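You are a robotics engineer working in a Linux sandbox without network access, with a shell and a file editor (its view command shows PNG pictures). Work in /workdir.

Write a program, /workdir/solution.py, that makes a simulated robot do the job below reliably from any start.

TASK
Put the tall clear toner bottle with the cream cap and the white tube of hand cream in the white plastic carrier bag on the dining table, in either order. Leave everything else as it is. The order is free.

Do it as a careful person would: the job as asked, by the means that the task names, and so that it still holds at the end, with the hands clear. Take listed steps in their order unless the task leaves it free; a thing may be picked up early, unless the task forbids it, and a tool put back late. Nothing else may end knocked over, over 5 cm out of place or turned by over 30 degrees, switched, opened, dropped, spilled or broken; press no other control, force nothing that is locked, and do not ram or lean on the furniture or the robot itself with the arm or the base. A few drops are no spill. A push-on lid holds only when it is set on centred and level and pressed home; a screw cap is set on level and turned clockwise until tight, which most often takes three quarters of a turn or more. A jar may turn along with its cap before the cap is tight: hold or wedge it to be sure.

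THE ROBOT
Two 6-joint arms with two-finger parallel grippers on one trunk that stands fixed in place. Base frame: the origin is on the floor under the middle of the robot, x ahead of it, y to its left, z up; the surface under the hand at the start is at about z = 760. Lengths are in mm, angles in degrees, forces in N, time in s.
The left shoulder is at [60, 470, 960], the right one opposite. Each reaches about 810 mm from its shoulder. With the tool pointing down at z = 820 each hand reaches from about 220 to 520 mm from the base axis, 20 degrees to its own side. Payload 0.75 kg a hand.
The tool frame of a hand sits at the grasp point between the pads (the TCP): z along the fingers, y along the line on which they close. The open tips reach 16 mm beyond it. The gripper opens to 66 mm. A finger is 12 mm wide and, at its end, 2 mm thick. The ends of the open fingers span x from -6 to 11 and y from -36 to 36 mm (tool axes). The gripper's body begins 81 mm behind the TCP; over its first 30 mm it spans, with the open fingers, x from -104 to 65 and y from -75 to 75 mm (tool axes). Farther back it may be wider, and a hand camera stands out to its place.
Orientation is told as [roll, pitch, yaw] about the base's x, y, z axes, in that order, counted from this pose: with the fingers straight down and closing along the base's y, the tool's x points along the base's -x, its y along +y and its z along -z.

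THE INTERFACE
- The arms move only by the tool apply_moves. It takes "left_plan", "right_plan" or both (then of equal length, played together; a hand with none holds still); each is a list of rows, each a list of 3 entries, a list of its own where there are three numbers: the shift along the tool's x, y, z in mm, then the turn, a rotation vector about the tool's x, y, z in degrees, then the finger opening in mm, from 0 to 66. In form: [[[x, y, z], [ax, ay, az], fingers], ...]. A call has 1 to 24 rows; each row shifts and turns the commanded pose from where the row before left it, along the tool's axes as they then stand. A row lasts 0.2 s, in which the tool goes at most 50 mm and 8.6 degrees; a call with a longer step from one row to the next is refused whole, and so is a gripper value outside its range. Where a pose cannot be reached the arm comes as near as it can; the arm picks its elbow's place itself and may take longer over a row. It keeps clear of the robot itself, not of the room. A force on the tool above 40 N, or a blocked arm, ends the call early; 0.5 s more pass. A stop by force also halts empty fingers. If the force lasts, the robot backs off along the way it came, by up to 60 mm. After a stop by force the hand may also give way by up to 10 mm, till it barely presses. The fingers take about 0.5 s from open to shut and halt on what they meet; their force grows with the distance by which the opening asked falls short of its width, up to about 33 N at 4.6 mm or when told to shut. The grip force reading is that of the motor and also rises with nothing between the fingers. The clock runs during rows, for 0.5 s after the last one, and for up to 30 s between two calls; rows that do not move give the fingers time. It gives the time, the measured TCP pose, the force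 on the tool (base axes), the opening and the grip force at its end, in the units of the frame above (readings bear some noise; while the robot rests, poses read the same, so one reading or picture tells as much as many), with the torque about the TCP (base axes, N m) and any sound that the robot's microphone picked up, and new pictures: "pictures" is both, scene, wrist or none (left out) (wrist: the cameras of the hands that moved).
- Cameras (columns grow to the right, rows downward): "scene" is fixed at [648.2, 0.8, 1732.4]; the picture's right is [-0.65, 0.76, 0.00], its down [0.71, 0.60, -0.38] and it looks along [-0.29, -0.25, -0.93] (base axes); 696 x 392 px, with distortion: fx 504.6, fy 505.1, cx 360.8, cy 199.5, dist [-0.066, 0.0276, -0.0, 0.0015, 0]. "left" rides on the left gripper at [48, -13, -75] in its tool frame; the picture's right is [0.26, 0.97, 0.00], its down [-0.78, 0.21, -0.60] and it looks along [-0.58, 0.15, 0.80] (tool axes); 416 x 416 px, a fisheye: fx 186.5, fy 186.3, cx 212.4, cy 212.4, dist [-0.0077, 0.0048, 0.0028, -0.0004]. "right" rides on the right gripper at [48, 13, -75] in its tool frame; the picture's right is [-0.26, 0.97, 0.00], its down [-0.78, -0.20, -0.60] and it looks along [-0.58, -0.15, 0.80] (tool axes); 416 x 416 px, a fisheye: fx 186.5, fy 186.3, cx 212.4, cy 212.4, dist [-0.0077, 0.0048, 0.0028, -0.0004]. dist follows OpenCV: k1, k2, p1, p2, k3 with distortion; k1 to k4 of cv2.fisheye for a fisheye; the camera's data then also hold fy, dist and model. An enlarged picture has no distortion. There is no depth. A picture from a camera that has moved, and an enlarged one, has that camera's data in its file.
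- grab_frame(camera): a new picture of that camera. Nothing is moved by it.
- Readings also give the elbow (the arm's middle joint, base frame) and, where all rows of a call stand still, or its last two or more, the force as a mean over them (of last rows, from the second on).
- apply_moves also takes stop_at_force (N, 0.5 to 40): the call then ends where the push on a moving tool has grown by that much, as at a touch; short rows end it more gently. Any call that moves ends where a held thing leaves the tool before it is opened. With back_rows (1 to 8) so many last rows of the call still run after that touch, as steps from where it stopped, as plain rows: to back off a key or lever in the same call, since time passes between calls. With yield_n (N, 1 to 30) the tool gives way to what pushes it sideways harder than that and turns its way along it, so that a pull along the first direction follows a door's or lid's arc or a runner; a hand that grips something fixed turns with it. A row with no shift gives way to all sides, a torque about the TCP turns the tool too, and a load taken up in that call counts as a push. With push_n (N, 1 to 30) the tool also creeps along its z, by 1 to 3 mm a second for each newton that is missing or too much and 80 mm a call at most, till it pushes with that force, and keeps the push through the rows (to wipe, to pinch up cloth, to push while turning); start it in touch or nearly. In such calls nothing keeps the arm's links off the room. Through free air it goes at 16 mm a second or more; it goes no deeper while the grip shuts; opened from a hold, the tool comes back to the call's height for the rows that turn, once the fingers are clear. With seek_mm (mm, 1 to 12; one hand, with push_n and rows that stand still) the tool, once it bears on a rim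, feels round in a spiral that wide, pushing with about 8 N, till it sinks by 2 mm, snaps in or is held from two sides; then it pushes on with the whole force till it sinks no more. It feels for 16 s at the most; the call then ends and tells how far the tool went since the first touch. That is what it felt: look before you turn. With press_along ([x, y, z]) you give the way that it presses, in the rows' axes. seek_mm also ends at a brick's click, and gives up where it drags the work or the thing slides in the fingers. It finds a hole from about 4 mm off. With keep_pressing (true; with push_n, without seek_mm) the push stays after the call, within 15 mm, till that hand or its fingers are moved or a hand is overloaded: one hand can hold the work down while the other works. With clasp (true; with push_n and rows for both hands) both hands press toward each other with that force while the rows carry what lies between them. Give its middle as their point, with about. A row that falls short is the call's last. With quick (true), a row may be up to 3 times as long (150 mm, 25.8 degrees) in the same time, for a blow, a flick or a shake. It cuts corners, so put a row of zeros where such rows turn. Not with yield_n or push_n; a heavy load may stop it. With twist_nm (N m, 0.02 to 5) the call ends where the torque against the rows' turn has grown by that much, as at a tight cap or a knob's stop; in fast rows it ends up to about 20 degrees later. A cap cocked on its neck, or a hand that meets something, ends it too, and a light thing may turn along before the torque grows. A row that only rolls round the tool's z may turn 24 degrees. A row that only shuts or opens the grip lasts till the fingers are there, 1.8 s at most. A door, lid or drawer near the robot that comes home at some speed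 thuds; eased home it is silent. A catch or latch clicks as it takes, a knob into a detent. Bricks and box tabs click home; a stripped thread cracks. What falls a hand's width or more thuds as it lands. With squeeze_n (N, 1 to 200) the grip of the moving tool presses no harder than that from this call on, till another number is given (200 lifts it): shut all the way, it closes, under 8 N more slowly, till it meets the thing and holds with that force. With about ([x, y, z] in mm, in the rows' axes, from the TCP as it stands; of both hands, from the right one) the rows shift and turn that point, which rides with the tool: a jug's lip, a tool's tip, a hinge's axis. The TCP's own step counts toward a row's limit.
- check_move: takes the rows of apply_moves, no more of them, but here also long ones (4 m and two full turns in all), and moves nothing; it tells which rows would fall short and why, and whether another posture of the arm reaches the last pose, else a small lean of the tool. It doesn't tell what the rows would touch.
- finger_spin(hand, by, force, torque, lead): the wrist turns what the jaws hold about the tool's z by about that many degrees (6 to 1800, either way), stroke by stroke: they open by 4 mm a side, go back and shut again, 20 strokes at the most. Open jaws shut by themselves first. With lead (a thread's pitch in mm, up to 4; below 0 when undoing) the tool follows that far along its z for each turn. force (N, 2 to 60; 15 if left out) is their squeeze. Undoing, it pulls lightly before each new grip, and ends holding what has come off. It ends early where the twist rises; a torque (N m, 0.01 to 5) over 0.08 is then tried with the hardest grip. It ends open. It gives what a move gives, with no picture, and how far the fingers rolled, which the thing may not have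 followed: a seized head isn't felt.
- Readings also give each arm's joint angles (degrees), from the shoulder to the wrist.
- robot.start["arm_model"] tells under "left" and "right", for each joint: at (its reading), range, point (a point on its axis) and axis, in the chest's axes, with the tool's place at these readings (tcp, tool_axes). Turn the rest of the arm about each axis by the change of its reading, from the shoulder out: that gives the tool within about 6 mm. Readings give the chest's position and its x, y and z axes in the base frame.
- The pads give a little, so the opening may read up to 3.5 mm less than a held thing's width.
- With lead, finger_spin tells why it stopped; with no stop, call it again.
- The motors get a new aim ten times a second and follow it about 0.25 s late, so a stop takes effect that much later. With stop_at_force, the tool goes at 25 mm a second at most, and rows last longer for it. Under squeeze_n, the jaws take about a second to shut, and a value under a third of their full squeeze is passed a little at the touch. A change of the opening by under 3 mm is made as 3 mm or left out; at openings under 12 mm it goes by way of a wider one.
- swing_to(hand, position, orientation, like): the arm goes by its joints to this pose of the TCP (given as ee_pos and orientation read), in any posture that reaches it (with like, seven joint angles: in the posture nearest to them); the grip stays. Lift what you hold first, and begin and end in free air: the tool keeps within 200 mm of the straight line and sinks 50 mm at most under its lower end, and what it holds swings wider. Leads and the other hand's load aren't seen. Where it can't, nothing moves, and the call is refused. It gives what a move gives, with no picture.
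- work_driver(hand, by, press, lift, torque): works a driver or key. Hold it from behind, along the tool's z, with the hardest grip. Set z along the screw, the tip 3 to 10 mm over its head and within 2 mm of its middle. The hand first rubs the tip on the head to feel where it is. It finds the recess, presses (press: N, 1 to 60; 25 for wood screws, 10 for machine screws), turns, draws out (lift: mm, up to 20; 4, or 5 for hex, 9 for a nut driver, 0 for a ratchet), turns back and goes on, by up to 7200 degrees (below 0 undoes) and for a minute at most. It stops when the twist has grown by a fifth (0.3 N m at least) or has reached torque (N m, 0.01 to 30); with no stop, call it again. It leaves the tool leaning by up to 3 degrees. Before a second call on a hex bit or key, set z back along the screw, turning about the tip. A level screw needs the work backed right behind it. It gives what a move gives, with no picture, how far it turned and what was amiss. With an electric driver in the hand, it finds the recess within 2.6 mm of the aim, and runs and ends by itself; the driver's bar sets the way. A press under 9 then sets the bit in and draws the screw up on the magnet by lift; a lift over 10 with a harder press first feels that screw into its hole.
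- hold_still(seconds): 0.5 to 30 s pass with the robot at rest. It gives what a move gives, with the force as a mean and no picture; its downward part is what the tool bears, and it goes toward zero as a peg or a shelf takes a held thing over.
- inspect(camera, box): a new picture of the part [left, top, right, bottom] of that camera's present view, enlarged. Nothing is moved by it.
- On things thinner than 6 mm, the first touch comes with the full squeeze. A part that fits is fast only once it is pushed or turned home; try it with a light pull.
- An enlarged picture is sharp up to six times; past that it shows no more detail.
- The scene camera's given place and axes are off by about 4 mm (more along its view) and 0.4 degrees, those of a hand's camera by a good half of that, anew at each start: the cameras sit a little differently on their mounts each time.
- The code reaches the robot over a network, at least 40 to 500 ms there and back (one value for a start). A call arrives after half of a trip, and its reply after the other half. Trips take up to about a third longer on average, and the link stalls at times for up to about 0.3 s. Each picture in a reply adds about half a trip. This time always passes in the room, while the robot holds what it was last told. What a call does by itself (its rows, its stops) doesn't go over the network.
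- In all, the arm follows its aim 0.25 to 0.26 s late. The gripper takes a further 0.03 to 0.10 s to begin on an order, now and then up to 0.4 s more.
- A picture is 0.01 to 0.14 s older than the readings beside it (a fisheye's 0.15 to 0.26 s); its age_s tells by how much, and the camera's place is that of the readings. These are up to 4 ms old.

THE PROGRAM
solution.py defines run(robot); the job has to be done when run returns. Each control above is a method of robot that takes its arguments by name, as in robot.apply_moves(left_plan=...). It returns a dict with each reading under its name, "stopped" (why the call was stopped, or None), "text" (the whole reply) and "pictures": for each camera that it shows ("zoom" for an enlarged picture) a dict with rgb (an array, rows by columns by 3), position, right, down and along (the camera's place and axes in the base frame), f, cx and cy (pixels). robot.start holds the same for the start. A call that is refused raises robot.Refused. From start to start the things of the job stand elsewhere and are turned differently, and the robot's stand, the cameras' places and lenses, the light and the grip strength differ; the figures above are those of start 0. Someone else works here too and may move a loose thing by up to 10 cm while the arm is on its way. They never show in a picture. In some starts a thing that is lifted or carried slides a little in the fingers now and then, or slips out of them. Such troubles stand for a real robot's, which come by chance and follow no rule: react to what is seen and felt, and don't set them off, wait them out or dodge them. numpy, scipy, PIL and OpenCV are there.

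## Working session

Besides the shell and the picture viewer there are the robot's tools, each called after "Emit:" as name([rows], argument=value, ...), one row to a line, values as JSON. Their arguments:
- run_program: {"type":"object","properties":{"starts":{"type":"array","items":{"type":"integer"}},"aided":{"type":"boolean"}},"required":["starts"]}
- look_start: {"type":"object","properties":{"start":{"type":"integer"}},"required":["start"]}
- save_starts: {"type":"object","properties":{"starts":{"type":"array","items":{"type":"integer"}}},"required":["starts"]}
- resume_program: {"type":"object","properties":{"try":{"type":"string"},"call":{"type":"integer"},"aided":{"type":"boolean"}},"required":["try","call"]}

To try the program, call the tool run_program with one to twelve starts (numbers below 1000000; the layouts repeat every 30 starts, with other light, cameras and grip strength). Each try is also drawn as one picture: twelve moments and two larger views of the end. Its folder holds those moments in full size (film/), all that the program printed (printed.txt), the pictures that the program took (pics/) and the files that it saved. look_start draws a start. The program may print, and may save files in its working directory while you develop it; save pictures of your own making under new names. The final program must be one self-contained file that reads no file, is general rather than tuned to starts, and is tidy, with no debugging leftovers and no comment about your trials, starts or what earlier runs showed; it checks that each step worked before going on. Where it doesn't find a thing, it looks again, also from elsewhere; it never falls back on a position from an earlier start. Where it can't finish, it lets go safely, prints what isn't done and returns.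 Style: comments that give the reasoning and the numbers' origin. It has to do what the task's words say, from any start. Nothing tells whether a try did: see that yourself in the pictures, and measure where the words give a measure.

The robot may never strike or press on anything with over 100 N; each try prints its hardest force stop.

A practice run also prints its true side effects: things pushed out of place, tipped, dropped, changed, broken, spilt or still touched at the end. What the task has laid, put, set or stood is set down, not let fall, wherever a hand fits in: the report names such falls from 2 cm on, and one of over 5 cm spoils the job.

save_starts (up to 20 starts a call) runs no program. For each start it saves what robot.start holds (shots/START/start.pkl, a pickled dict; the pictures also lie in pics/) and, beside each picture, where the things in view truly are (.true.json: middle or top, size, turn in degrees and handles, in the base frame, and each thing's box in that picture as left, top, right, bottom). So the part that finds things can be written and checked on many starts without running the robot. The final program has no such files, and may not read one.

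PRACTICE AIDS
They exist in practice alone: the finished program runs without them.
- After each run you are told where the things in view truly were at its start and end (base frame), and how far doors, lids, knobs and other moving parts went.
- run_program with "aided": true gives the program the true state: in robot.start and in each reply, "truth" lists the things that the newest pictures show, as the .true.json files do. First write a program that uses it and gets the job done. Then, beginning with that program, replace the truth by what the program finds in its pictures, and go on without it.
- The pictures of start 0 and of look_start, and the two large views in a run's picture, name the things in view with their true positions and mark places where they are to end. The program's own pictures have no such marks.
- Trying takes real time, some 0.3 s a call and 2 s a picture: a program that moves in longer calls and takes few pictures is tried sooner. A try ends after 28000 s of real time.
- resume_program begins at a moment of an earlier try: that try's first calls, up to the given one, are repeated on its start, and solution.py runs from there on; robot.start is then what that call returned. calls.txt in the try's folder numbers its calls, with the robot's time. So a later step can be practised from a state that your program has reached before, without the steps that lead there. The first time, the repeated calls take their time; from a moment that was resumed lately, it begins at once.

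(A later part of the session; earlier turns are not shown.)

```bash
cd /workdir && cat dev/p3_see.py dev/p4_arm.py
```

```text
# ------------------------------------------------------------------------------- pictures

class Picture:
    """A picture with its camera's model and the directions of its edges."""

    def __init__(self, data, grain=1.0, correction=np.eye(4)):
        self.data, self.rgb = data, data["rgb"]
        self.eye = carry(correction, data["position"])
        self.axes = np.array([data["right"], data["down"], data["along"]]) @ correction[:3, :3].T
        self.size = np.array(self.rgb.shape[1::-1])
        # Logarithms make an edge in the shade count as much as one in the light.
        red, green, blue = np.log(blur(self.rgb.astype(np.float32), grain) + 8).transpose(2, 0, 1)
        self.redness = red - green
        layers = np.dstack([(red + green + blue) / 3, 1.5 * self.redness, 1.5 * (green - blue)])
        dy, dx = np.gradient(layers, axis=(0, 1))
        power = (dx**2 + dy**2).sum(2)
        # Doubled angles, so that dark-to-light and light-to-dark agree.  The length goes to 1
        # for all edges well over the grain, so the clear bottle's faint ones count in full.
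        self.edges = ((dx + 1j * dy)**2).sum(2) / (power + 6 * np.median(power) + 1e-6)
        if data.get("model") == "fisheye":
            # The round picture ends 1.12 rad off its axis, and that rim is no thing's edge.
            rows, columns = np.indices(power.shape)
            self.edges[np.hypot(columns - data["cx"], rows - data["cy"]) > 1.09 * data["f"]] = 0
        self.blurred = {}

    def project(self, points):
        x, y, z = np.moveaxis((np.asarray(points) - self.eye) @ self.axes.T, -1, 0)
        data = self.data
        k = data.get("dist", np.zeros(5))
        if data.get("model") == "fisheye":
            radius = np.hypot(x, y) + 1e-9
            angle = np.arctan2(radius, z)
            scale = angle * np.polyval([*k[::-1], 1], angle**2) / radius
            x, y = x * scale, y * scale
        else:
            x, y = x / z, y / z
            r2 = x * x + y * y
            scale = 1 + r2 * (k[0] + r2 * (k[1] + r2 * k[4]))
            x, y = (x * scale + 2 * k[2] * x * y + k[3] * (r2 + 2 * x * x),
                    y * scale + 2 * k[3] * x * y + k[2] * (r2 + 2 * y * y))
        return np.stack([data["f"] * x + data["cx"], data.get("fy", data["f"]) * y + data["cy"]], -1)

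    def pixels_per_mm(self, point):
        return self.data["f"] / np.linalg.norm(point - self.eye)

    def sample(self, image, pixels):
        """The image's values at these pixels; zero outside it."""
        index = np.rint(pixels).astype(int)
        inside = np.all((index >= 0) & (index < self.size), -1)
        index[~inside] = 0
        return image[index[..., 1], index[..., 0]] * inside

    def edges_within(self, pixels):
        key = round(pixels * 2) / 2
        if key not in self.blurred:
            self.blurred[key] = blur(self.edges.real, key) + 1j * blur(self.edges.imag, key)
        return self.blurred[key]


def blur(image, sigma):
    return cv2.GaussianBlur(np.ascontiguousarray(image), (0, 0), max(sigma, 0.1))


def outline(picture, rings, pose, count):
    """Points of the rings that lie on their outline in the picture, and its doubled normals."""
    pixels = picture.project(carry(pose, rings))
    low, span = pixels.min((0, 1)), np.ptp(pixels, axis=(0, 1))
    pixels = ((pixels - low) * 240 / span.max() + 2).astype(np.float32)
    canvas = np.zeros((245, 245), np.uint8)
    for i in range(len(pixels) - 1):
        hull = cv2.convexHull(pixels[i:i + 2].reshape(-1, 2))
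        cv2.fillConvexPoly(canvas, np.rint(hull).astype(np.int32), 1)
    border = max(cv2.findContours(canvas, cv2.RETR_EXTERNAL, cv2.CHAIN_APPROX_NONE)[0], key=len)[:, 0]
    picks = np.linspace(0, len(border), count, endpoint=False).astype(int)
    tangents = (border[(picks + 5) % len(border)] - border[picks - 5]) @ [1, 1j]
    nearest = cKDTree(pixels.reshape(-1, 2)).query(border[picks])[1]
    return rings.reshape(-1, 3)[nearest], -np.exp(2j * np.angle(tangents))


def loop(picture, points, pose):
    """The points of a closed line, and its doubled normals in the picture."""
    pixels = picture.project(carry(pose, points)) @ [1, 1j]
    return points, -np.exp(2j * np.angle(np.roll(pixels, -1) - np.roll(pixels, 1)))


def agreement(picture, contour, poses, slack):
    """For each pose, how well the picture's edges run along the contour: from -1 to 1."""
    points, normals = contour
    placed = points @ poses[:, :3, :3].transpose(0, 2, 1) + poses[:, None, :3, 3]
    edges = picture.sample(picture.edges_within(slack), picture.project(placed))
    return (edges * normals.conj()).real.mean(1)


def fit(picture, shape, guess, spread, pivot=None, draws=20000):
    """The best (agreement, pose) near a guess that is off by about spread: 3 shifts, 3 turns."""
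    random = np.random.default_rng(0)
    spread = np.array(spread, float)
    pivot = middle(shape, guess) if pivot is None else pivot
    scale = picture.pixels_per_mm(middle(shape, guess))

    def nudged(steps):
        moves = np.tile(np.eye(4), (len(steps), 1, 1))
        moves[:, :3, :3] = Rotation.from_rotvec(steps[:, 3:], degrees=True).as_matrix()
        moves[:, :3, 3] = steps[:, :3] + pivot - moves[:, :3, :3] @ pivot
        return moves @ guess

    def rate(steps, contour, slack):
        # The small penalty only settles what the picture leaves open.
        penalty = 0.004 * ((steps / np.maximum(spread, 1e-6))**2).sum(1)
        return agreement(picture, contour, nudged(steps), slack * scale) - penalty

    steps = random.normal(size=(draws, 6)) * spread
    steps = steps[np.argsort(-rate(steps, shape.contour(picture, guess, 50), 2.5))[:200]]
    stride = np.minimum(spread, [3, 3, 3, 2, 2, 3])
    results = []
    # The six best that differ are each homed in on, with ever less slack (mm) on the edges.
    while len(steps) and len(results) < 6:
        step = steps[:1]
        steps = steps[np.abs(steps - step).max(1) > 8]
        for size, slack in ((1.5, 2), (1, 1.5), (1, 1), (0.6, 1), (0.4, 0.6), (0.25, 0.6)):
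            contour = shape.contour(picture, nudged(step)[0], 100)
            for _ in range(2):
                tries = step + random.normal(size=(200, 6)) * stride * size
                step = tries[np.argsort(-rate(tries, contour, slack))[:10]].mean(0, keepdims=True)
        results.append((rate(step, contour, slack)[0], nudged(step)[0]))
    return max(results, key=lambda result: result[0])


class Table:
    """A map of the bare table top within the arms' reach, from one picture."""

    CELL = 5.0

    def __init__(self, picture):
        x, y = np.meshgrid(np.arange(150, 850, self.CELL), np.arange(-750, 750, self.CELL))
        self.cells = np.dstack([x, y, np.full_like(x, TABLE_Z)])
        # The cloth's red is about 1.4 times its green; greys stay under 1.1 in any cast.
        bare = picture.sample(picture.redness, picture.project(self.cells)) > 0.16
        self.bare = blur(bare.astype(np.float32), 1.5) > 0.5

    def covered(self, least, most):
        """The cells whose nearest bare table is between least and most mm away."""
        away = distance_transform_edt(~self.bare) * self.CELL
        return self.cells[(away >= least) & (away <= most)]

    def free(self, mm):
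        """The cells that have nothing but bare table within so many mm."""
        return self.cells[distance_transform_edt(np.pad(self.bare, 1))[1:-1, 1:-1] * self.CELL >= mm]


def candidates(picture, shape, postures, spots, slack, count):
    """The likeliest poses of a thing in one of these postures at one of these spots."""
    found = []
    # Within a tile of 120 mm the thing is seen from much the same side.
    tiles = np.unique(spots[:, :2] // 120, axis=0, return_inverse=True)[1].ravel()
    for tile in np.unique(tiles):
        here = spots[tiles == tile]
        pixels = slack * picture.pixels_per_mm(here[0])
        for posture in postures:
            poses = np.tile(posture, (len(here), 1, 1))
            poses[:, :3, 3] += here
            contour = shape.contour(picture, shift(here.mean(0)) @ posture, 40)
            scores = agreement(picture, contour, poses, pixels)
            found.append((scores.max(), poses[scores.argmax()]))
    best = []
    for _, pose in sorted(found, key=lambda entry: -entry[0]):
        if len(best) < count and all(distance(pose, other) > 30 for other in best):
            best.append(pose)
    return best


# ----------------------------------------------------------------------------------- arms

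# Link lengths and joint ranges as robot.start["arm_model"] gives them with all joints at zero.
UPPER_ARM, FOREARM, WRIST_TO_TCP = np.array([59.5, 0, 300]), 300.0, 199.8
JOINT_LOW = np.array([-175, -104, 2, -175, -105, -175])
JOINT_HIGH = np.array([175, 70, 178, 175, 126, 175])
# The wrist reaches 606 mm from the shoulder.  Toward that the elbow's friction reads as ever
# more force on the tool, and would end a move at 40 N.
WRIST_REACH = 578.0
FINGERS_DOWN = turn(Y, 180)
FULL_OPENING = 66.0


class Interrupted(Exception):
    """A step did not work out; the situation has to be looked at afresh."""


def linkage(q):
    """The tool's pose from the shoulder for these joint angles."""
    elbow = turn(Z, q[0]) @ turn(Y, q[1]) @ shift(UPPER_ARM) @ turn(Y, q[2])
    wrist = elbow @ shift(0, 0, FOREARM) @ turn(Z, q[3]) @ turn(Y, q[4])
    return wrist @ turn(Z, q[5]) @ shift(0, 0, WRIST_TO_TCP)


class Arm:
    """One arm: its kinematics, and moves that make up for its misread and soft joints.

    Poses are those of the scene camera's world; "read" ones are as the robot itself counts.
    """

    def __init__(self, robot, side):
        self.robot, self.side, self.reply = robot, side, robot.start
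        model = robot.start["arm_model"][side]
        self.read_shoulder = np.add(model["point"][1], robot.start["chest position"])
        # The left arm counts its three rolling joints the other way round.
        roll = np.sign(model["axis"][0][2])
        self.signs = np.array([roll, 1, 1, roll, 1, roll])
        self.shoulder, self.offsets, self.sightings = self.read_shoulder, np.zeros(6), []
        self.opening = FULL_OPENING
        # Rows continue from the commanded pose, which no reading gives, so it is tracked here.
        self.aim = self.read_pose

    @property
    def read_pose(self):
        pose = shift(self.reply[self.side + "_ee_pos"])
        angles = self.reply[self.side + "_orientation"]
        pose[:3, :3] = Rotation.from_euler("xyz", angles, degrees=True).as_matrix()
        return pose @ FINGERS_DOWN

    @property
    def joints(self):
        return np.delete(self.reply[self.side + "_joint angles"], 2) * self.signs + self.offsets

    @property
    def pose(self):
        return self.forward(self.joints)

    @property
    def width(self):
        return self.reply[self.side + "_gripper_width"]

    def forward(self, q):
        return shift(self.shoulder) @ linkage(q)

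    def solve(self, pose, reach=WRIST_REACH):
        """Joint angles for a tool pose with the forearm rolled the least, or None."""
        wrist = pose[:3, 3] - WRIST_TO_TCP * pose[:3, 2] - self.shoulder
        span, upper = np.linalg.norm(wrist), np.linalg.norm(UPPER_ARM)
        # Nearer than 150 mm the hand would fold against the arm's own foot.
        if span > reach or np.hypot(wrist[0], wrist[1]) < 150:
            return None
        slope = np.degrees(np.arccos(wrist[2] / span))
        at_shoulder = np.degrees(np.arccos((upper**2 + span**2 - FOREARM**2) / (2 * upper * span)))
        at_wrist = np.degrees(np.arccos((FOREARM**2 + span**2 - upper**2) / (2 * FOREARM * span)))
        lean = slope - at_shoulder - heading(UPPER_ARM[[2, 0]])
        hand = (turn(Z, heading(wrist)) @ turn(Y, slope + at_wrist))[:3, :3].T @ pose[:3, :3]
        roll = (heading(hand[:, 2]) + 90) % 180 - 90
        hand = turn(Z, -roll)[:3, :3] @ hand
        pitch = heading(hand[[2, 0], 2])
        q = np.array([heading(wrist), lean, slope + at_wrist - lean, roll, pitch,
                      heading(hand[1, [1, 0]])])
        # 6 degrees from each joint's end leave room for corrections.
        return q if np.all((q > JOINT_LOW + 6) & (q < JOINT_HIGH - 6)) else None

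    def facing(self, point, tilt):
        """The tool at point, tilted from straight down away from the shoulder."""
        away = heading(point - self.shoulder)
        return shift(point) @ turn(Z, away) @ turn(Y, -tilt) @ FINGERS_DOWN

    def as_read(self, pose):
        """What the readings are when the tool is at this pose."""
        q = self.solve(pose, reach=605)
        q = self.joints if q is None else q
        return shift(self.read_shoulder) @ linkage(q - self.offsets) @ inverse(self.forward(q)) @ pose

    def look(self, tool_pose):
        """A picture from the hand's camera, placed as if the tool were at this pose."""
        data = self.robot.grab_frame(camera=self.side)["pictures"][self.side]
        return Picture(data, correction=tool_pose @ inverse(self.read_pose))

    def calibrate(self, shape, seen, known):
        """Learn the joints' offsets from where the hand saw a thing and where it is known to be.

        A few degrees of forearm roll put a level hand up to 50 mm aside.  A shift of the
        shoulder takes up the scene camera's own error of 4 mm and 0.4 degrees.
        """
        self.sightings.append((self.joints - self.offsets, shape, inverse(self.pose) @ seen, known))
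        # Pointing down in mid-reach, the tips read true to some millimetres.
        down = self.solve(self.facing(self.shoulder + [450, 0, -100], 0))

        def misfit(guess):
            offsets, moved = guess[:6], guess[6:]
            terms = [offsets / [2, 0.7, 0.7, 4, 1.5, 1.5], moved / [7, 7, 2],
                     (linkage(down + offsets) - linkage(down))[:3, 3] / 4]
            for q, thing, in_tool, place in self.sightings:
                pose = shift(self.read_shoulder + moved) @ linkage(q + offsets) @ in_tool
                error = in_tool[:3, :3] @ pose[:3, :3].T @ (middle(thing, pose) - middle(thing, place))
                # A picture gives bearings far better than distances and turns.
                terms += [error / [3, 3, 10],
                          turn_between(place, pose) / [3, 3, np.inf if thing.is_round else 4]]
            return np.concatenate(terms)

        best = least_squares(misfit, np.zeros(9), loss="soft_l1", f_scale=2).x
        self.offsets, self.shoulder = best[:6], self.read_shoulder + best[6:]

    def send(self, aims, **options):
        """Command the tool through these read poses, a row each; False if a row fell short."""
        rows = [[(inverse(a) @ b)[:3, 3].tolist(), turn_between(a, b).tolist(), self.opening]
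                for a, b in zip([self.aim] + aims, aims)]
        try:
            self.reply = self.robot.apply_moves(**{self.side + "_plan": rows}, **options)
        except self.robot.Refused as refusal:
            raise Interrupted(f"the {self.side} arm was refused a move: {refusal}") from refusal
        whole = not self.reply["stopped"] and "out of reach" not in self.reply["text"]
        self.aim = aims[-1] if whole else self.read_pose
        if self.reply["stopped"]:
            raise Interrupted(f"the {self.side} arm {self.reply['stopped']}")
        return whole

    def follow(self, way, step):
        """Go through these sets of joint angles; False if the arm fell short on the way."""
        aims = []
        for q in way:
            aim = shift(self.read_shoulder) @ linkage(q - self.offsets)
            aims += line(aims[-1] if aims else self.aim, aim, step)
            # A call that begins with a straight wrist tends to fall short, so none ends there.
            if len(aims) > 20 or (len(aims) > 10 and abs(q[4]) > 16) or q is way[-1]:
                if not all(self.send(aims[i:i + 24]) for i in range(0, len(aims), 24)):
                    return False
                aims = []
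        return True

    def reach(self, pose, step=15, tolerance=3.0, tries=4):
        """Go straight to a pose, then aim beyond it by what the soft joints fall short."""
        goal = self.as_read(pose)
        for _ in range(tries):
            now = self.read_pose
            if distance(now, goal) < tolerance and np.linalg.norm(turn_between(now, goal)) < 3:
                break
            aim = self.aim.copy()
            aim[:3, :3] = goal[:3, :3] @ now[:3, :3].T @ aim[:3, :3]
            aim[:3, 3] += goal[:3, 3] - now[:3, 3]
            # Sag and friction account for up to 40 mm; more would only press on something.
            aim = blend(goal, aim, min(1.0, 40 / max(distance(goal, aim), 1e-6)))
            while (np.linalg.norm(carry(aim, -WRIST_TO_TCP * Z) - self.read_shoulder) > 600
                   and distance(goal, aim) > 1):
                aim = blend(goal, aim, 0.7)
            self.send(line(self.aim, aim, step))
        if distance(self.read_pose, goal) > tolerance + 20:
            raise Interrupted(f"the {self.side} hand does not get where it is sent")

    def touch_down(self):
        """After a move downward, go on in short steps till the hand falls behind its command."""
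        lag = self.read_pose[2, 3] - self.aim[2, 3]
        for _ in range(10):
            self.send([raised(self.aim, -5)])
            # The arm gives about 0.7 N a millimetre, so this is a press of 4 to 8 N.
            if self.read_pose[2, 3] - self.aim[2, 3] > lag + 6:
                return

    def set_fingers(self, opening, **options):
        self.opening = opening
        self.send([self.aim] * 3, **options)
```

```bash
cd /workdir && cat dev/p5_plan.py dev/p6_bag.py dev/x_log.py
```

```text
# ------------------------------------------------------------------------------- planning

def box_points(x_range, y_range, z_range, spacing=25):
    axes = [np.linspace(a, b, int((b - a) / spacing) + 2) for a, b in (x_range, y_range, z_range)]
    return np.stack(np.meshgrid(*axes), -1).reshape(-1, 3)


# The open hand in tool axes: tips, finger frames, camera, body and wrist.
HAND = np.vstack([box_points((-6, 11), (-36, 36), (-5, 16)),
                  box_points((-12, 18), (-55, 55), (-40, -25)),
                  box_points((-20, 25), (-75, 75), (-70, -55)),
                  box_points((35, 62), (-26, 26), (-81, -63)),
                  box_points((-45, 65), (-75, 75), (-130, -81)),
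                  box_points((-104, -45), (-35, 35), (-160, -81)),
                  box_points((-40, 40), (-40, 40), (-240, -150), 40)])
# The robot's own base plate ends at x = 180 and lies 127 mm under the shoulders.
PLATE_EDGE, PLATE_Z = 180.0, 833.0
BACK_OFF = 90.0


def clearance(points, places):
    """Least distance of the points from the base plate and from the things at their places."""
    gaps = [shape.gaps(carry(inverse(pose), points)).min() for shape, pose in places.items()]
    return min(gaps + [np.maximum(points[:, 0] - PLATE_EDGE, points[:, 2] - PLATE_Z).min()])


def posture_cost(arm, poses):
    """How awkward these poses in a row are for the arm; infinite where it can't follow them."""
    joints = [arm.solve(pose) for pose in poses]
    if any(q is None for q in joints):
        return np.inf
    joints = np.array(joints)
    bend, roll, pitch = joints[:, 2], np.abs(joints[:, 3]), joints[:, 4] * np.sign(joints[0, 4])
    # With the wrist almost straight, any turn out of the arm's plane spins the forearm.
    if pitch.min() < 8 or np.any((pitch < 20) & (roll > 10)) or np.abs(np.diff(joints, axis=0)).max() > 60:
        return np.inf
    return roll.max() / 60 + max(0, 22 - pitch.min()) / 20 + max(0, 65 - bend.min()) / 30


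def handling_cost(arm, tool, others):
    """The cost of coming to a tool pose along the fingers and leaving it upward, or back."""
    way = [backed(tool, BACK_OFF), backed(tool, BACK_OFF / 2), tool, raised(tool, 40)]
    cost = posture_cost(arm, way)
    if cost == np.inf:
        return cost
    gap = min(clearance(carry(stage, HAND), others) for stage in way)
    return cost + max(0, 35 - gap) / 12 if gap > 8 else np.inf


def best_grip(arm, shape, pose, others, least_angle=0):
    """The cost and the tool's pose in the thing's axes for the best clear grip on it."""
    best = np.inf, None
    for angle, height in shape.grips:
        spot = carry(pose, [0, 0, height])
        if angle < least_angle:
            break
        if is_standing(pose):
            base, spins = frame(spot, Z, spot - arm.shoulder), range(-120, 121, 15)
        else:
            base, spins = frame(spot, pose[:3, 2], -Z), range(-40, 41, 10)
        for spin in spins:
            tool = base @ turn(Z, spin) @ turn(Y, -angle) @ FINGERS_DOWN @ shift(0, 0, 3)
            # On a lying thing the tips have to stay over the table.
            short = max(0, TABLE_Z + 3 - carry(tool, HAND)[:, 2].min())
            if short > 12:
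                continue
            tool = raised(tool, short)
            cost = handling_cost(arm, tool, others) + (shape.grips[0][0] - angle) / 45
            cost += 0 if is_standing(pose) else abs(spin) / 30
            # Taken by its flat faces, a tube is a wedge that works its way out of the fingers.
            cost += 0 if shape.is_round else 0.6 * (tool[:3, 1] @ pose[:3, 1])**2
            if cost < best[0]:
                best = cost, inverse(pose) @ tool
    return best


def tool_for(held, foot, axis, fingers):
    """The tool pose that puts a held thing's foot and axis so, the fingers as near as can be."""
    return frame(foot, axis, fingers) @ inverse(frame(held[:3, 3], held[:3, 2], Z))


def best_stand(arm, held, spot, others):
    """The cost and the tool pose for standing a held thing on a spot."""
    tools = [tool_for(held, spot, Z, carry(turn(Z, spin), spot - arm.shoulder))
             for spin in range(-60, 61, 15)]
    return min(((handling_cost(arm, tool, others), tool) for tool in tools), key=first)


def first(entry):
    return entry[0]


def route(arm, goal, load, places, floor=TABLE_Z):
    """Joint angles on a way to goal that keeps the hand and its load (in tool axes) clear."""
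    def lifted(pose, by):
        # Higher up the arm reaches less far, so the pose is drawn toward the shoulder.
        inward = unit((arm.shoulder - pose[:3, 3]) * [1, 1, 0])
        for pull in range(0, 150, 15):
            q = arm.solve(shift(pull * inward) @ raised(pose, by), reach=565)
            if q is not None:
                return q
        return None

    points = np.vstack([HAND, *load])
    start, end = arm.pose, arm.solve(goal, reach=595)
    best = np.inf, None
    for rise_start, rise_end in sorted(product((0, 60, 120, 180, 240), repeat=2), key=sum):
        effort = (rise_start + rise_end) / 50
        stops = [arm.joints] + [lifted(pose, rise) for pose, rise in
                                ((start, rise_start), (goal, rise_end)) if rise] + [end]
        if best[0] <= effort or any(q is None for q in stops):
            continue
        # Moving the joints evenly keeps every pose on the way within reach.
        way = [q for a, b in zip(stops, stops[1:])
               for q in np.linspace(a, b, int(np.abs(b - a).max() / 4) + 2)[1:]]
        too_near = too_low = 0
        for pose in map(arm.forward, way):
            placed = carry(pose, points)
            offsets = [(pose - other)[:3, 3] for other in (start, goal)]
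            # The ends of the way may be tight and low; elsewhere 55 mm cover the arm's sag.
            margin = min(55, *(np.linalg.norm(offset) / 3 for offset in offsets))
            aside = min(np.linalg.norm(offset[:2]) for offset in offsets)
            too_near = max(too_near, margin - clearance(placed, places))
            too_low = max(too_low, min(floor + 55 - placed[:, 2].min(), aside))
        best = min(best, (effort + 3 * too_near + too_low, way), key=first)
    if best[1] is None:
        raise Interrupted(f"the {arm.side} arm has no way to its next pose")
    return best[1]


def viewpoint(arm, point, tilts):
    """A pose over all the things with the fingers pointing at a spot, at one of these tilts."""
    for tilt, away in product(tilts, (280, 320, 360, 420, 500)):
        pose = backed(arm.facing(point, tilt), away)
        if pose[2, 3] > TABLE_Z + BOTTLE.length + 65 and arm.solve(pose, reach=560) is not None:
            return pose
    raise Interrupted(f"the {arm.side} arm has nowhere to look from")


# -------------------------------------------------------------------------------- the bag

# A lane: a point in the mouth and the heading in which the foot is slid in.
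LANES = {BOTTLE: ((-42, 0), 100), TUBE: ((-76, 0), 100)}
# Stations on a lane: how far along it the foot is, how high, and the thing's slant.
STATIONS = {BOTTLE: [(15, 150, 40), (25, 44, 40), (70, 38, 30), (108, 34, 22), (130, 31, 14), (130, 27, 1)],
            TUBE: [(15, 140, 35), (25, 46, 35), (55, 42, 25), (82, 38, 14), (85, 23, 1)]}


def laying_poses(arm, shape, held, bag):
    """Tool poses that slide a thing, held at that pose in tool axes, into the bag."""
    point, way = LANES[shape]
    lane = bag @ shift(point, 0) @ turn(Z, way)
    ahead, side = lane[:3, 0], lane[:3, 1] * np.sign(lane[:3, 1] @ (lane[:3, 3] - arm.shoulder))
    # The hand stays as upright as its reach allows, so that the fingers keep off the rim.
    for lean in np.radians(range(0, 46, 3)):
        poses = [tool_for(held, carry(lane, [along, 0, height]),
                          Z * np.sin(np.radians(slant)) - ahead * np.cos(np.radians(slant)),
                          side * np.sin(lean) - Z * np.cos(lean))
                 for along, height, slant in STATIONS[shape]]
        # A thing that sits deep in the fingers would have their tips go into the table.
        tips = np.array([[0, -25, 16], [0, 25, 16]])
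        poses = [raised(pose, max(0, TABLE_Z - carry(pose, tips)[:, 2].min())) for pose in poses]
        if posture_cost(arm, poses) < np.inf:
            return poses
    raise Interrupted(f"the {shape.name} can't be laid in the bag as it is held")


# ===== development harness (not part of the final program) =====
import pickle, sys, time, traceback
np.set_printoptions(precision=1, suppress=True, linewidth=200)
LOG = {'fits': [], 'calls': []}; STATE = {'T': {}, 't': 0}
OUT = open('log.txt', 'w'); _print = print
def say(*a): _print(*a, file=OUT, flush=True)
def print(*a): _print(*a); say('SAYS', *a)
def tpose(sh):
    T = STATE['T']
    if sh is BAG: return shift(T['plastic carrier bag']['centre'][:2], 760) if 'plastic carrier bag' in T else None
    if sh.name not in T: return None
    t = T[sh.name]
    if sh is BOTTLE and 'toner bottle cap' in T:
        a = unit(np.array(T['toner bottle cap']['centre']) - t['centre']); return frame(np.array(t['centre']) - 99 * a, a, X if abs(a[0]) < .9 else Y)
    return shift(np.array(t['centre']) - sh.length / 2 * Z) @ turn(Z, t['yaw'])
def I(v): return '[' + ' '.join(str(int(round(x))) for x in v) + ']'
def brief():
    T = STATE['T']; out = ''
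    for n in ('toner bottle', 'hand cream tube', 'plastic carrier bag'):
        if n in T:
            s = f" {n[:3]}{I(T[n]['centre'])}" + (f"t{T[n]['tilt']}" if 'tilt' in T[n] else '')
            if STATE.get(n) != s: out += s
            STATE[n] = s
    return out
def stack(): return [f.name for f in traceback.extract_stack()[:-2] if f.name in dir(Job)]
class Spy:
    def __init__(s, robot): s.r = robot; s.start = robot.start; s.Refused = robot.Refused; s.n = 0
    def __getattr__(s, name):
        def call(**kw):
            if 'hook' in STATE: STATE['hook'](s.r, name, kw, stack())
            r = getattr(s.r, name)(**kw); s.n += 1
            STATE['T'].update({t['name']: t for t in r.get('truth', [])}); STATE['t'] = r.get('t', STATE['t'])
            who = stack()
            if name in ('apply_moves', 'swing_to'):
                h = kw.get('hand') or ('left' if 'left_plan' in kw else 'right'); a = getattr(STATE['job'], h); old = a.reply; a.reply = r
                odd = [l[:200] for l in r['text'].splitlines() if not l.startswith(('left_', 'right_', 'chest', 't:', 'right joints', 'left joints', 'stops so'))]
                say(f"#{s.n} t{r['t']:.0f} {'/'.join(w[:8] for w in who[-2:])} {h[0]}{len(kw[h + '_plan']) if name == 'apply_moves' else 'S'} w{a.width} {I(a.pose[:3, 3])} d{I((a.aim - a.read_pose)[:3, 3])} F{np.linalg.norm(r[h + '_wrist_force']):.0f}{brief()}", *odd)
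                LOG['calls'].append((s.n, who, h, a.joints - a.offsets, a.pose, a.width, dict(STATE['T']), r[h + '_wrist_force'])); a.reply = old
            return r
        return call
_fit = fit
def fit(picture, shape, guess, spread, **kw):
    score, pose = _fit(picture, shape, guess, spread, **kw)
    who = stack(); job = STATE['job']
    P = tpose(shape); msg = ''
    if who[-1] == 'check_grip':
        a = pose[:3, 2]; s0 = -pose[:3, 3] @ a
        msg = f"s {s0:.0f} off {I(pose[:3, 3] + s0 * a)} ang {np.degrees(np.arctan2(-a[2], -a[0])):.0f}"
        if P is not None: msg += f" err {I(middle(shape, job.arm.pose @ pose) - middle(shape, P))}"
    elif P is not None: msg = f"err {I(middle(shape, pose) - middle(shape, P))}"
    say(f"     fit {'/'.join(w[:8] for w in who[-2:])} {shape.name[:3]} {score:.2f} moved {I(middle(shape, pose) - middle(shape, guess))} {msg}")
    d = dict(picture.data); d['position'] = picture.eye; d['right'], d['down'], d['along'] = picture.axes
    LOG['fits'].append((who, shape.name, d, guess, spread, kw, score, pose, dict(STATE['T']), job.arm and job.arm.pose, job.arm and job.arm.width))
    return score, pose
def wrapm(cls, name, before=None, after=None):
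    f = getattr(cls, name)
    def g(self, *a, **k):
        if before: before(self, *a)
        r = f(self, *a, **k)
        if after: after(self, *a)
        return r
    setattr(cls, name, g)
wrapm(Arm, 'calibrate', after=lambda self, *a: say('     cal', self.side, self.offsets, self.shoulder - self.read_shoulder))
wrapm(Job, '__init__', before=lambda self, robot: STATE.update(job=self))
def _pick(self, arm, shape, grip):
    tool = self.places[shape] @ grip
    say('PICK', arm.side, shape.name, I(self.places[shape][:3, 3]), 'standing' if is_standing(self.places[shape]) else 'LYING', 'angle %.0f' % np.degrees(np.arccos(-grip[2, 2])), 'h %.0f' % grip[2, 3], 'across %.0f' % np.degrees(np.arccos(abs(grip[0, 1]))), 'q', I(arm.solve(tool)), 'cost %.2f' % handling_cost(arm, tool, self.others(shape)))
wrapm(Job, 'pick', before=_pick)
_run = run
def run(robot):
    try: _run(Spy(robot))
    finally: pickle.dump(LOG, open('log.pkl', 'wb'))
```

```bash
cd /workdir && cat dev/p7_job.py
```

```text
# -------------------------------------------------------------------------------- the job

SURE, LIKELY = 0.55, 0.2


class Job:
    """What is known about the table, and the steps that change it."""

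    def __init__(self, robot):
        self.robot = robot
        self.left, self.right = Arm(robot, "left"), Arm(robot, "right")
        self.scene = self.table = None
        self.places = {}
        self.to_do = [BOTTLE, TUBE]
        # The arm at work, the thing in its fingers, and that thing's pose in tool axes.
        self.arm = self.load = self.held = None
        # The poses, last first, by which that arm's hand gets out from among the things.
        self.way_out = []
        self.taken_from = None

    def others(self, shape):
        return {other: pose for other, pose in self.places.items() if other is not shape}

    # ----- looking

    def look_down(self):
        self.scene = Picture(self.robot.grab_frame(camera="scene")["pictures"]["scene"], grain=0.7)

    def enlarged(self, shape, pose, margin):
        """A close view of a thing from the scene camera, with margin mm round it."""
        pixels = self.scene.project(carry(pose, shape.skin()))
        margin *= self.scene.pixels_per_mm(pose[:3, 3])
        low = np.clip(pixels.min(0) - margin, 0, self.scene.size - 20)
        high = np.clip(pixels.max(0) + margin, low + 20, self.scene.size)
        reply = self.robot.inspect(camera="scene", box=[int(v) for v in (*low, *high)])
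        return Picture(reply["pictures"]["zoom"], grain=1.5)

    def find_bag(self):
        guesses = candidates(self.scene, BAG, BAG.standing(), self.table.covered(70, 200), 4, 3)
        if BAG in self.places:
            guesses.append(self.places[BAG])
        score, pose = max((fit(self.scene, BAG, guess, [12, 12, 0, 0, 0, 4], draws=3000)
                           for guess in guesses), key=first)
        if score < 0.35:
            raise Interrupted("the bag is not to be seen")
        self.places[BAG] = pose

    def find(self, shape, picture, postures):
        """Where on the table a thing is, or None."""
        spots = Table(picture).covered(0, 90)
        for guess in candidates(picture, shape, postures, spots, 2.5 if is_standing(postures[0]) else 4, 6):
            if clearance(middle(shape, guess)[None], self.others(shape)) < 0:
                continue
            close = self.enlarged(shape, guess, 35) if picture is self.scene else picture
            spin = 0 if shape.is_round and is_standing(guess) else 10
            score, pose = fit(close, shape, guess, [6, 6, 0, 0, 0, spin], draws=3000)
            if score > SURE:
                return pose
        return None

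    def survey(self):
        """Get the arms out of the way, and find the bag and all that is not yet in it."""
        for arm in (self.left, self.right):
            self.park(arm)
        self.look_down()
        self.table = Table(self.scene)
        self.find_bag()
        self.places = {BAG: self.places[BAG]}
        for postures in (Shape.standing, Shape.lying):
            for shape in self.to_do:
                if shape not in self.places:
                    pose = self.find(shape, self.scene, postures(shape))
                    if pose is not None:
                        self.places[shape] = pose

    def sight(self, arm, shape, pose, error):
        """Where the hand's camera sees a thing that should be within about error mm of pose."""
        spin = 0 if shape.is_round and is_standing(pose) else 4
        score, seen = fit(arm.look(arm.pose), shape, pose, [error, error, error / 3, 2.5, 2.5, spin])
        if score < LIKELY:
            raise Interrupted(f"the {arm.side} hand does not see the {shape.name} where it was")
        return seen

    def take_bearings(self, arm, shape, tilts):
        """Calibrate an arm from above, where its errors can't yet knock anything over."""
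        known = self.places[shape]
        self.travel(arm, viewpoint(arm, middle(shape, known), tilts))
        if shape is not BAG:
            self.confirm_place(shape)
        arm.calibrate(shape, self.sight(arm, shape, known, 20), known)

    def confirm_place(self, shape):
        """Make sure by the scene camera, unless the arm hides it, that a thing has not moved."""
        known = self.places[shape]
        spin = 0 if shape.is_round and is_standing(known) else 20
        score, pose = fit(self.enlarged(shape, known, 110), shape, known, [45, 45, 0, 0, 0, spin])
        if score > SURE and distance(pose, known) > 10:
            self.places[shape] = pose
            raise Interrupted(f"the {shape.name} has been moved")

    def check_grip(self):
        """Measure how the thing sits in the fingers now."""
        arm, shape = self.arm, self.load
        self.check_load()
        picture = arm.look(np.eye(4))
        spread = [10, 1.5, 8, 1 if shape.is_round else 8, 8, 1.5]
        results = []
        for slid, deeper in ((0, 0), (25, 10), (55, 25), (80, 30)):
            guess = shift(0, 0, -deeper) @ self.held @ shift(0, 0, -slid)
            score, held = fit(picture, shape, guess, spread, pivot=np.zeros(3), draws=6000)
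            results.append((score - 0.03 * bool(slid), held))
        score, held = max(results, key=first)
        if score > LIKELY:
            # Things slide down in the fingers, never up.
            self.held = held @ shift(0, 0, min(0, grip_height(held) - grip_height(self.held)))

    def check_load(self):
        if self.arm.width < 3:
            shape, self.load = self.load, None
            raise Interrupted(f"the {shape.name} is not in the fingers")

    # ----- moving

    def travel(self, arm, goal, **options):
        load = [carry(self.held, self.load.skin())] if self.load and arm is self.arm else []
        for _ in range(3):
            if arm.follow(route(arm, goal, load, self.places, **options), 30 if load else 42):
                return
        raise Interrupted(f"the {arm.side} arm keeps falling short")

    def park(self, arm):
        """Beside its own shoulder an arm hides nothing from the scene camera."""
        goal = arm.facing(arm.shoulder + [240, 90 * np.sign(arm.shoulder[1]), 140], 0)
        if distance(arm.pose, goal) > 60:
            self.travel(arm, goal, floor=TABLE_Z + BOTTLE.length)

    def withdraw(self):
        while self.way_out:
            self.arm.reach(self.way_out.pop(), tolerance=10, tries=2)

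    def pick(self, arm, shape, grip):
        self.arm = arm
        if arm.opening < FULL_OPENING:
            arm.set_fingers(FULL_OPENING)
        if arm is self.right and not arm.sightings:
            self.take_bearings(arm, BAG, (10, 20, 30, 40))
        self.take_bearings(arm, shape, (50, 40, 30, 20, 10))
        known = pose = self.places[shape]
        self.travel(arm, backed(pose @ grip, BACK_OFF))
        self.confirm_place(shape)
        seen = self.sight(arm, shape, pose, 10)
        in_tool = inverse(arm.pose) @ seen
        arm.calibrate(shape, seen, known)
        seen = arm.pose @ in_tool
        for back in (BACK_OFF - 20, 45, 0):
            spot = grip[:3, 3]
            pose = shift(carry(seen, spot) - carry(known, spot)) @ known
            if distance(pose, known) > 30:
                raise Interrupted(f"the {shape.name} has been moved")
            self.way_out = [backed(pose @ grip, BACK_OFF)]
            arm.reach(backed(pose @ grip, back))
            if back:
                seen = self.sight(arm, shape, pose, 6)
        self.load, self.held = shape, inverse(arm.pose) @ pose
        arm.set_fingers(0, squeeze_n=shape.squeeze)
        self.check_load()
        self.taken_from = self.places.pop(shape)[:3, 3]
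        self.way_out = [raised(pose @ grip, 40)]
        self.withdraw()
        self.check_grip()

    def free_spot(self, arm, shape, held, near):
        """A spot where this arm can stand a thing and the right hand can take it to the bag."""
        others = self.others(shape)
        spots = self.table.free(70)
        best = np.inf, None
        for spot in spots[np.all(spots[:, :2] % 40 == 0, axis=1)]:
            cost, tool = best_stand(arm, held, spot, others)
            cost += np.linalg.norm(spot - near) / 500
            if cost < best[0] and clearance(carry(tool @ held, shape.skin()), others) > 60:
                cost += best_grip(self.right, shape, tool @ held, others, least_angle=60)[0]
                best = min(best, (cost, spot), key=first)
        if best[1] is None:
            raise Interrupted(f"there is no room to stand the {shape.name}")
        return best[1]

    def stand(self, spot):
        self.travel(self.arm, raised(best_stand(self.arm, self.held, spot, self.places)[1], 60))
        self.check_grip()
        self.set_down(spot)

    def set_down(self, spot):
        """Stand the held thing on the spot below it, feeling for the table."""
        arm, shape = self.arm, self.load
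        tool = tool_for(self.held, spot, Z, arm.pose[:3, 2])
        self.way_out = [raised(tool, 60)]
        for height in (55, 20):
            arm.reach(raised(tool, height), step=10, tolerance=6, tries=3)
        arm.touch_down()
        self.places[shape] = arm.pose @ self.held
        self.let_go(FULL_OPENING, [backed(arm.pose, by) for by in (BACK_OFF, 45)])

    def let_go(self, opening, way_out):
        self.load, self.way_out = None, way_out
        self.arm.set_fingers(opening)
        self.withdraw()

    def plan_laying(self):
        # Slid by over 35 mm or swung by over 45 degrees, it would take the fingers into the rim.
        if grip_height(self.held) > self.load.grips[0][1] + 35 or not -0.7 < self.held[2, 2] < 0.2:
            raise Interrupted(f"the {self.load.name} has slipped in the fingers")
        return laying_poses(self.arm, self.load, self.held, self.places[BAG])

    def lay_in_bag(self):
        arm, shape = self.arm, self.load
        self.travel(arm, self.plan_laying()[0])
        self.check_grip()
        for pose in self.plan_laying():
            arm.reach(pose, tolerance=5, tries=3)
            self.way_out.append(pose)
            self.check_load()
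        laid = arm.pose @ self.held
        self.to_do.remove(shape)
        # The first short rise takes up the joints' slack, so that the hand leaves on its line.
        self.let_go(min(arm.width + 14, FULL_OPENING),
                    [backed(arm.pose, 110), backed(arm.pose, 50), raised(backed(arm.pose, 8), 14)])
        score, seen = fit(arm.look(arm.pose), shape, laid, [10, 10, 4, 3, 3, 8])

    # ----- deciding

    def step(self):
        """Take one thing to the bag, or else to where the right hand can get it."""
        shapes = [shape for shape in self.to_do if shape in self.places]
        if not shapes:
            raise Interrupted("nothing is to be seen")
        direct = [(*best_grip(self.right, shape, self.places[shape], self.others(shape), 60), shape)
                  for shape in shapes]
        cost, grip, shape = min(direct, key=first)
        if cost < np.inf:
            self.pick(self.right, shape, grip)
            self.lay_in_bag()
            return
        relays = [(*best_grip(arm, shape, self.places[shape], self.others(shape)), arm, shape)
                  for arm in (self.left, self.right) for shape in shapes]
        cost, grip, arm, shape = min(relays, key=first)
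        if cost == np.inf:
            raise Interrupted("no hand has a clear grip")
        spot = self.free_spot(arm, shape, inverse(grip), self.places[shape][:3, 3])
        self.pick(arm, shape, grip)
        self.stand(spot)

    def recover(self):
        """After an interruption, get the hand out and stand what it holds on the table."""
        self.withdraw()
        if self.load:
            self.check_grip()
            pose = self.arm.pose @ self.held
            if is_standing(pose) and np.linalg.norm((pose[:3, 3] - self.taken_from)[:2]) < 40:
                self.set_down(np.append(self.taken_from[:2], TABLE_Z))
            else:
                self.stand(self.free_spot(self.arm, self.load, self.held, pose[:3, 3]))


def run(robot):
    job = Job(robot)
    for _ in range(8):
        try:
            job.recover()
            job.survey()
            if not job.to_do:
                print("Both things are in the bag.")
                return
            job.step()
        except Interrupted as reason:
            print(f"Looking again, because {reason}.")
    print("Not in the bag:", ", ".join(shape.name for shape in job.to_do))
```

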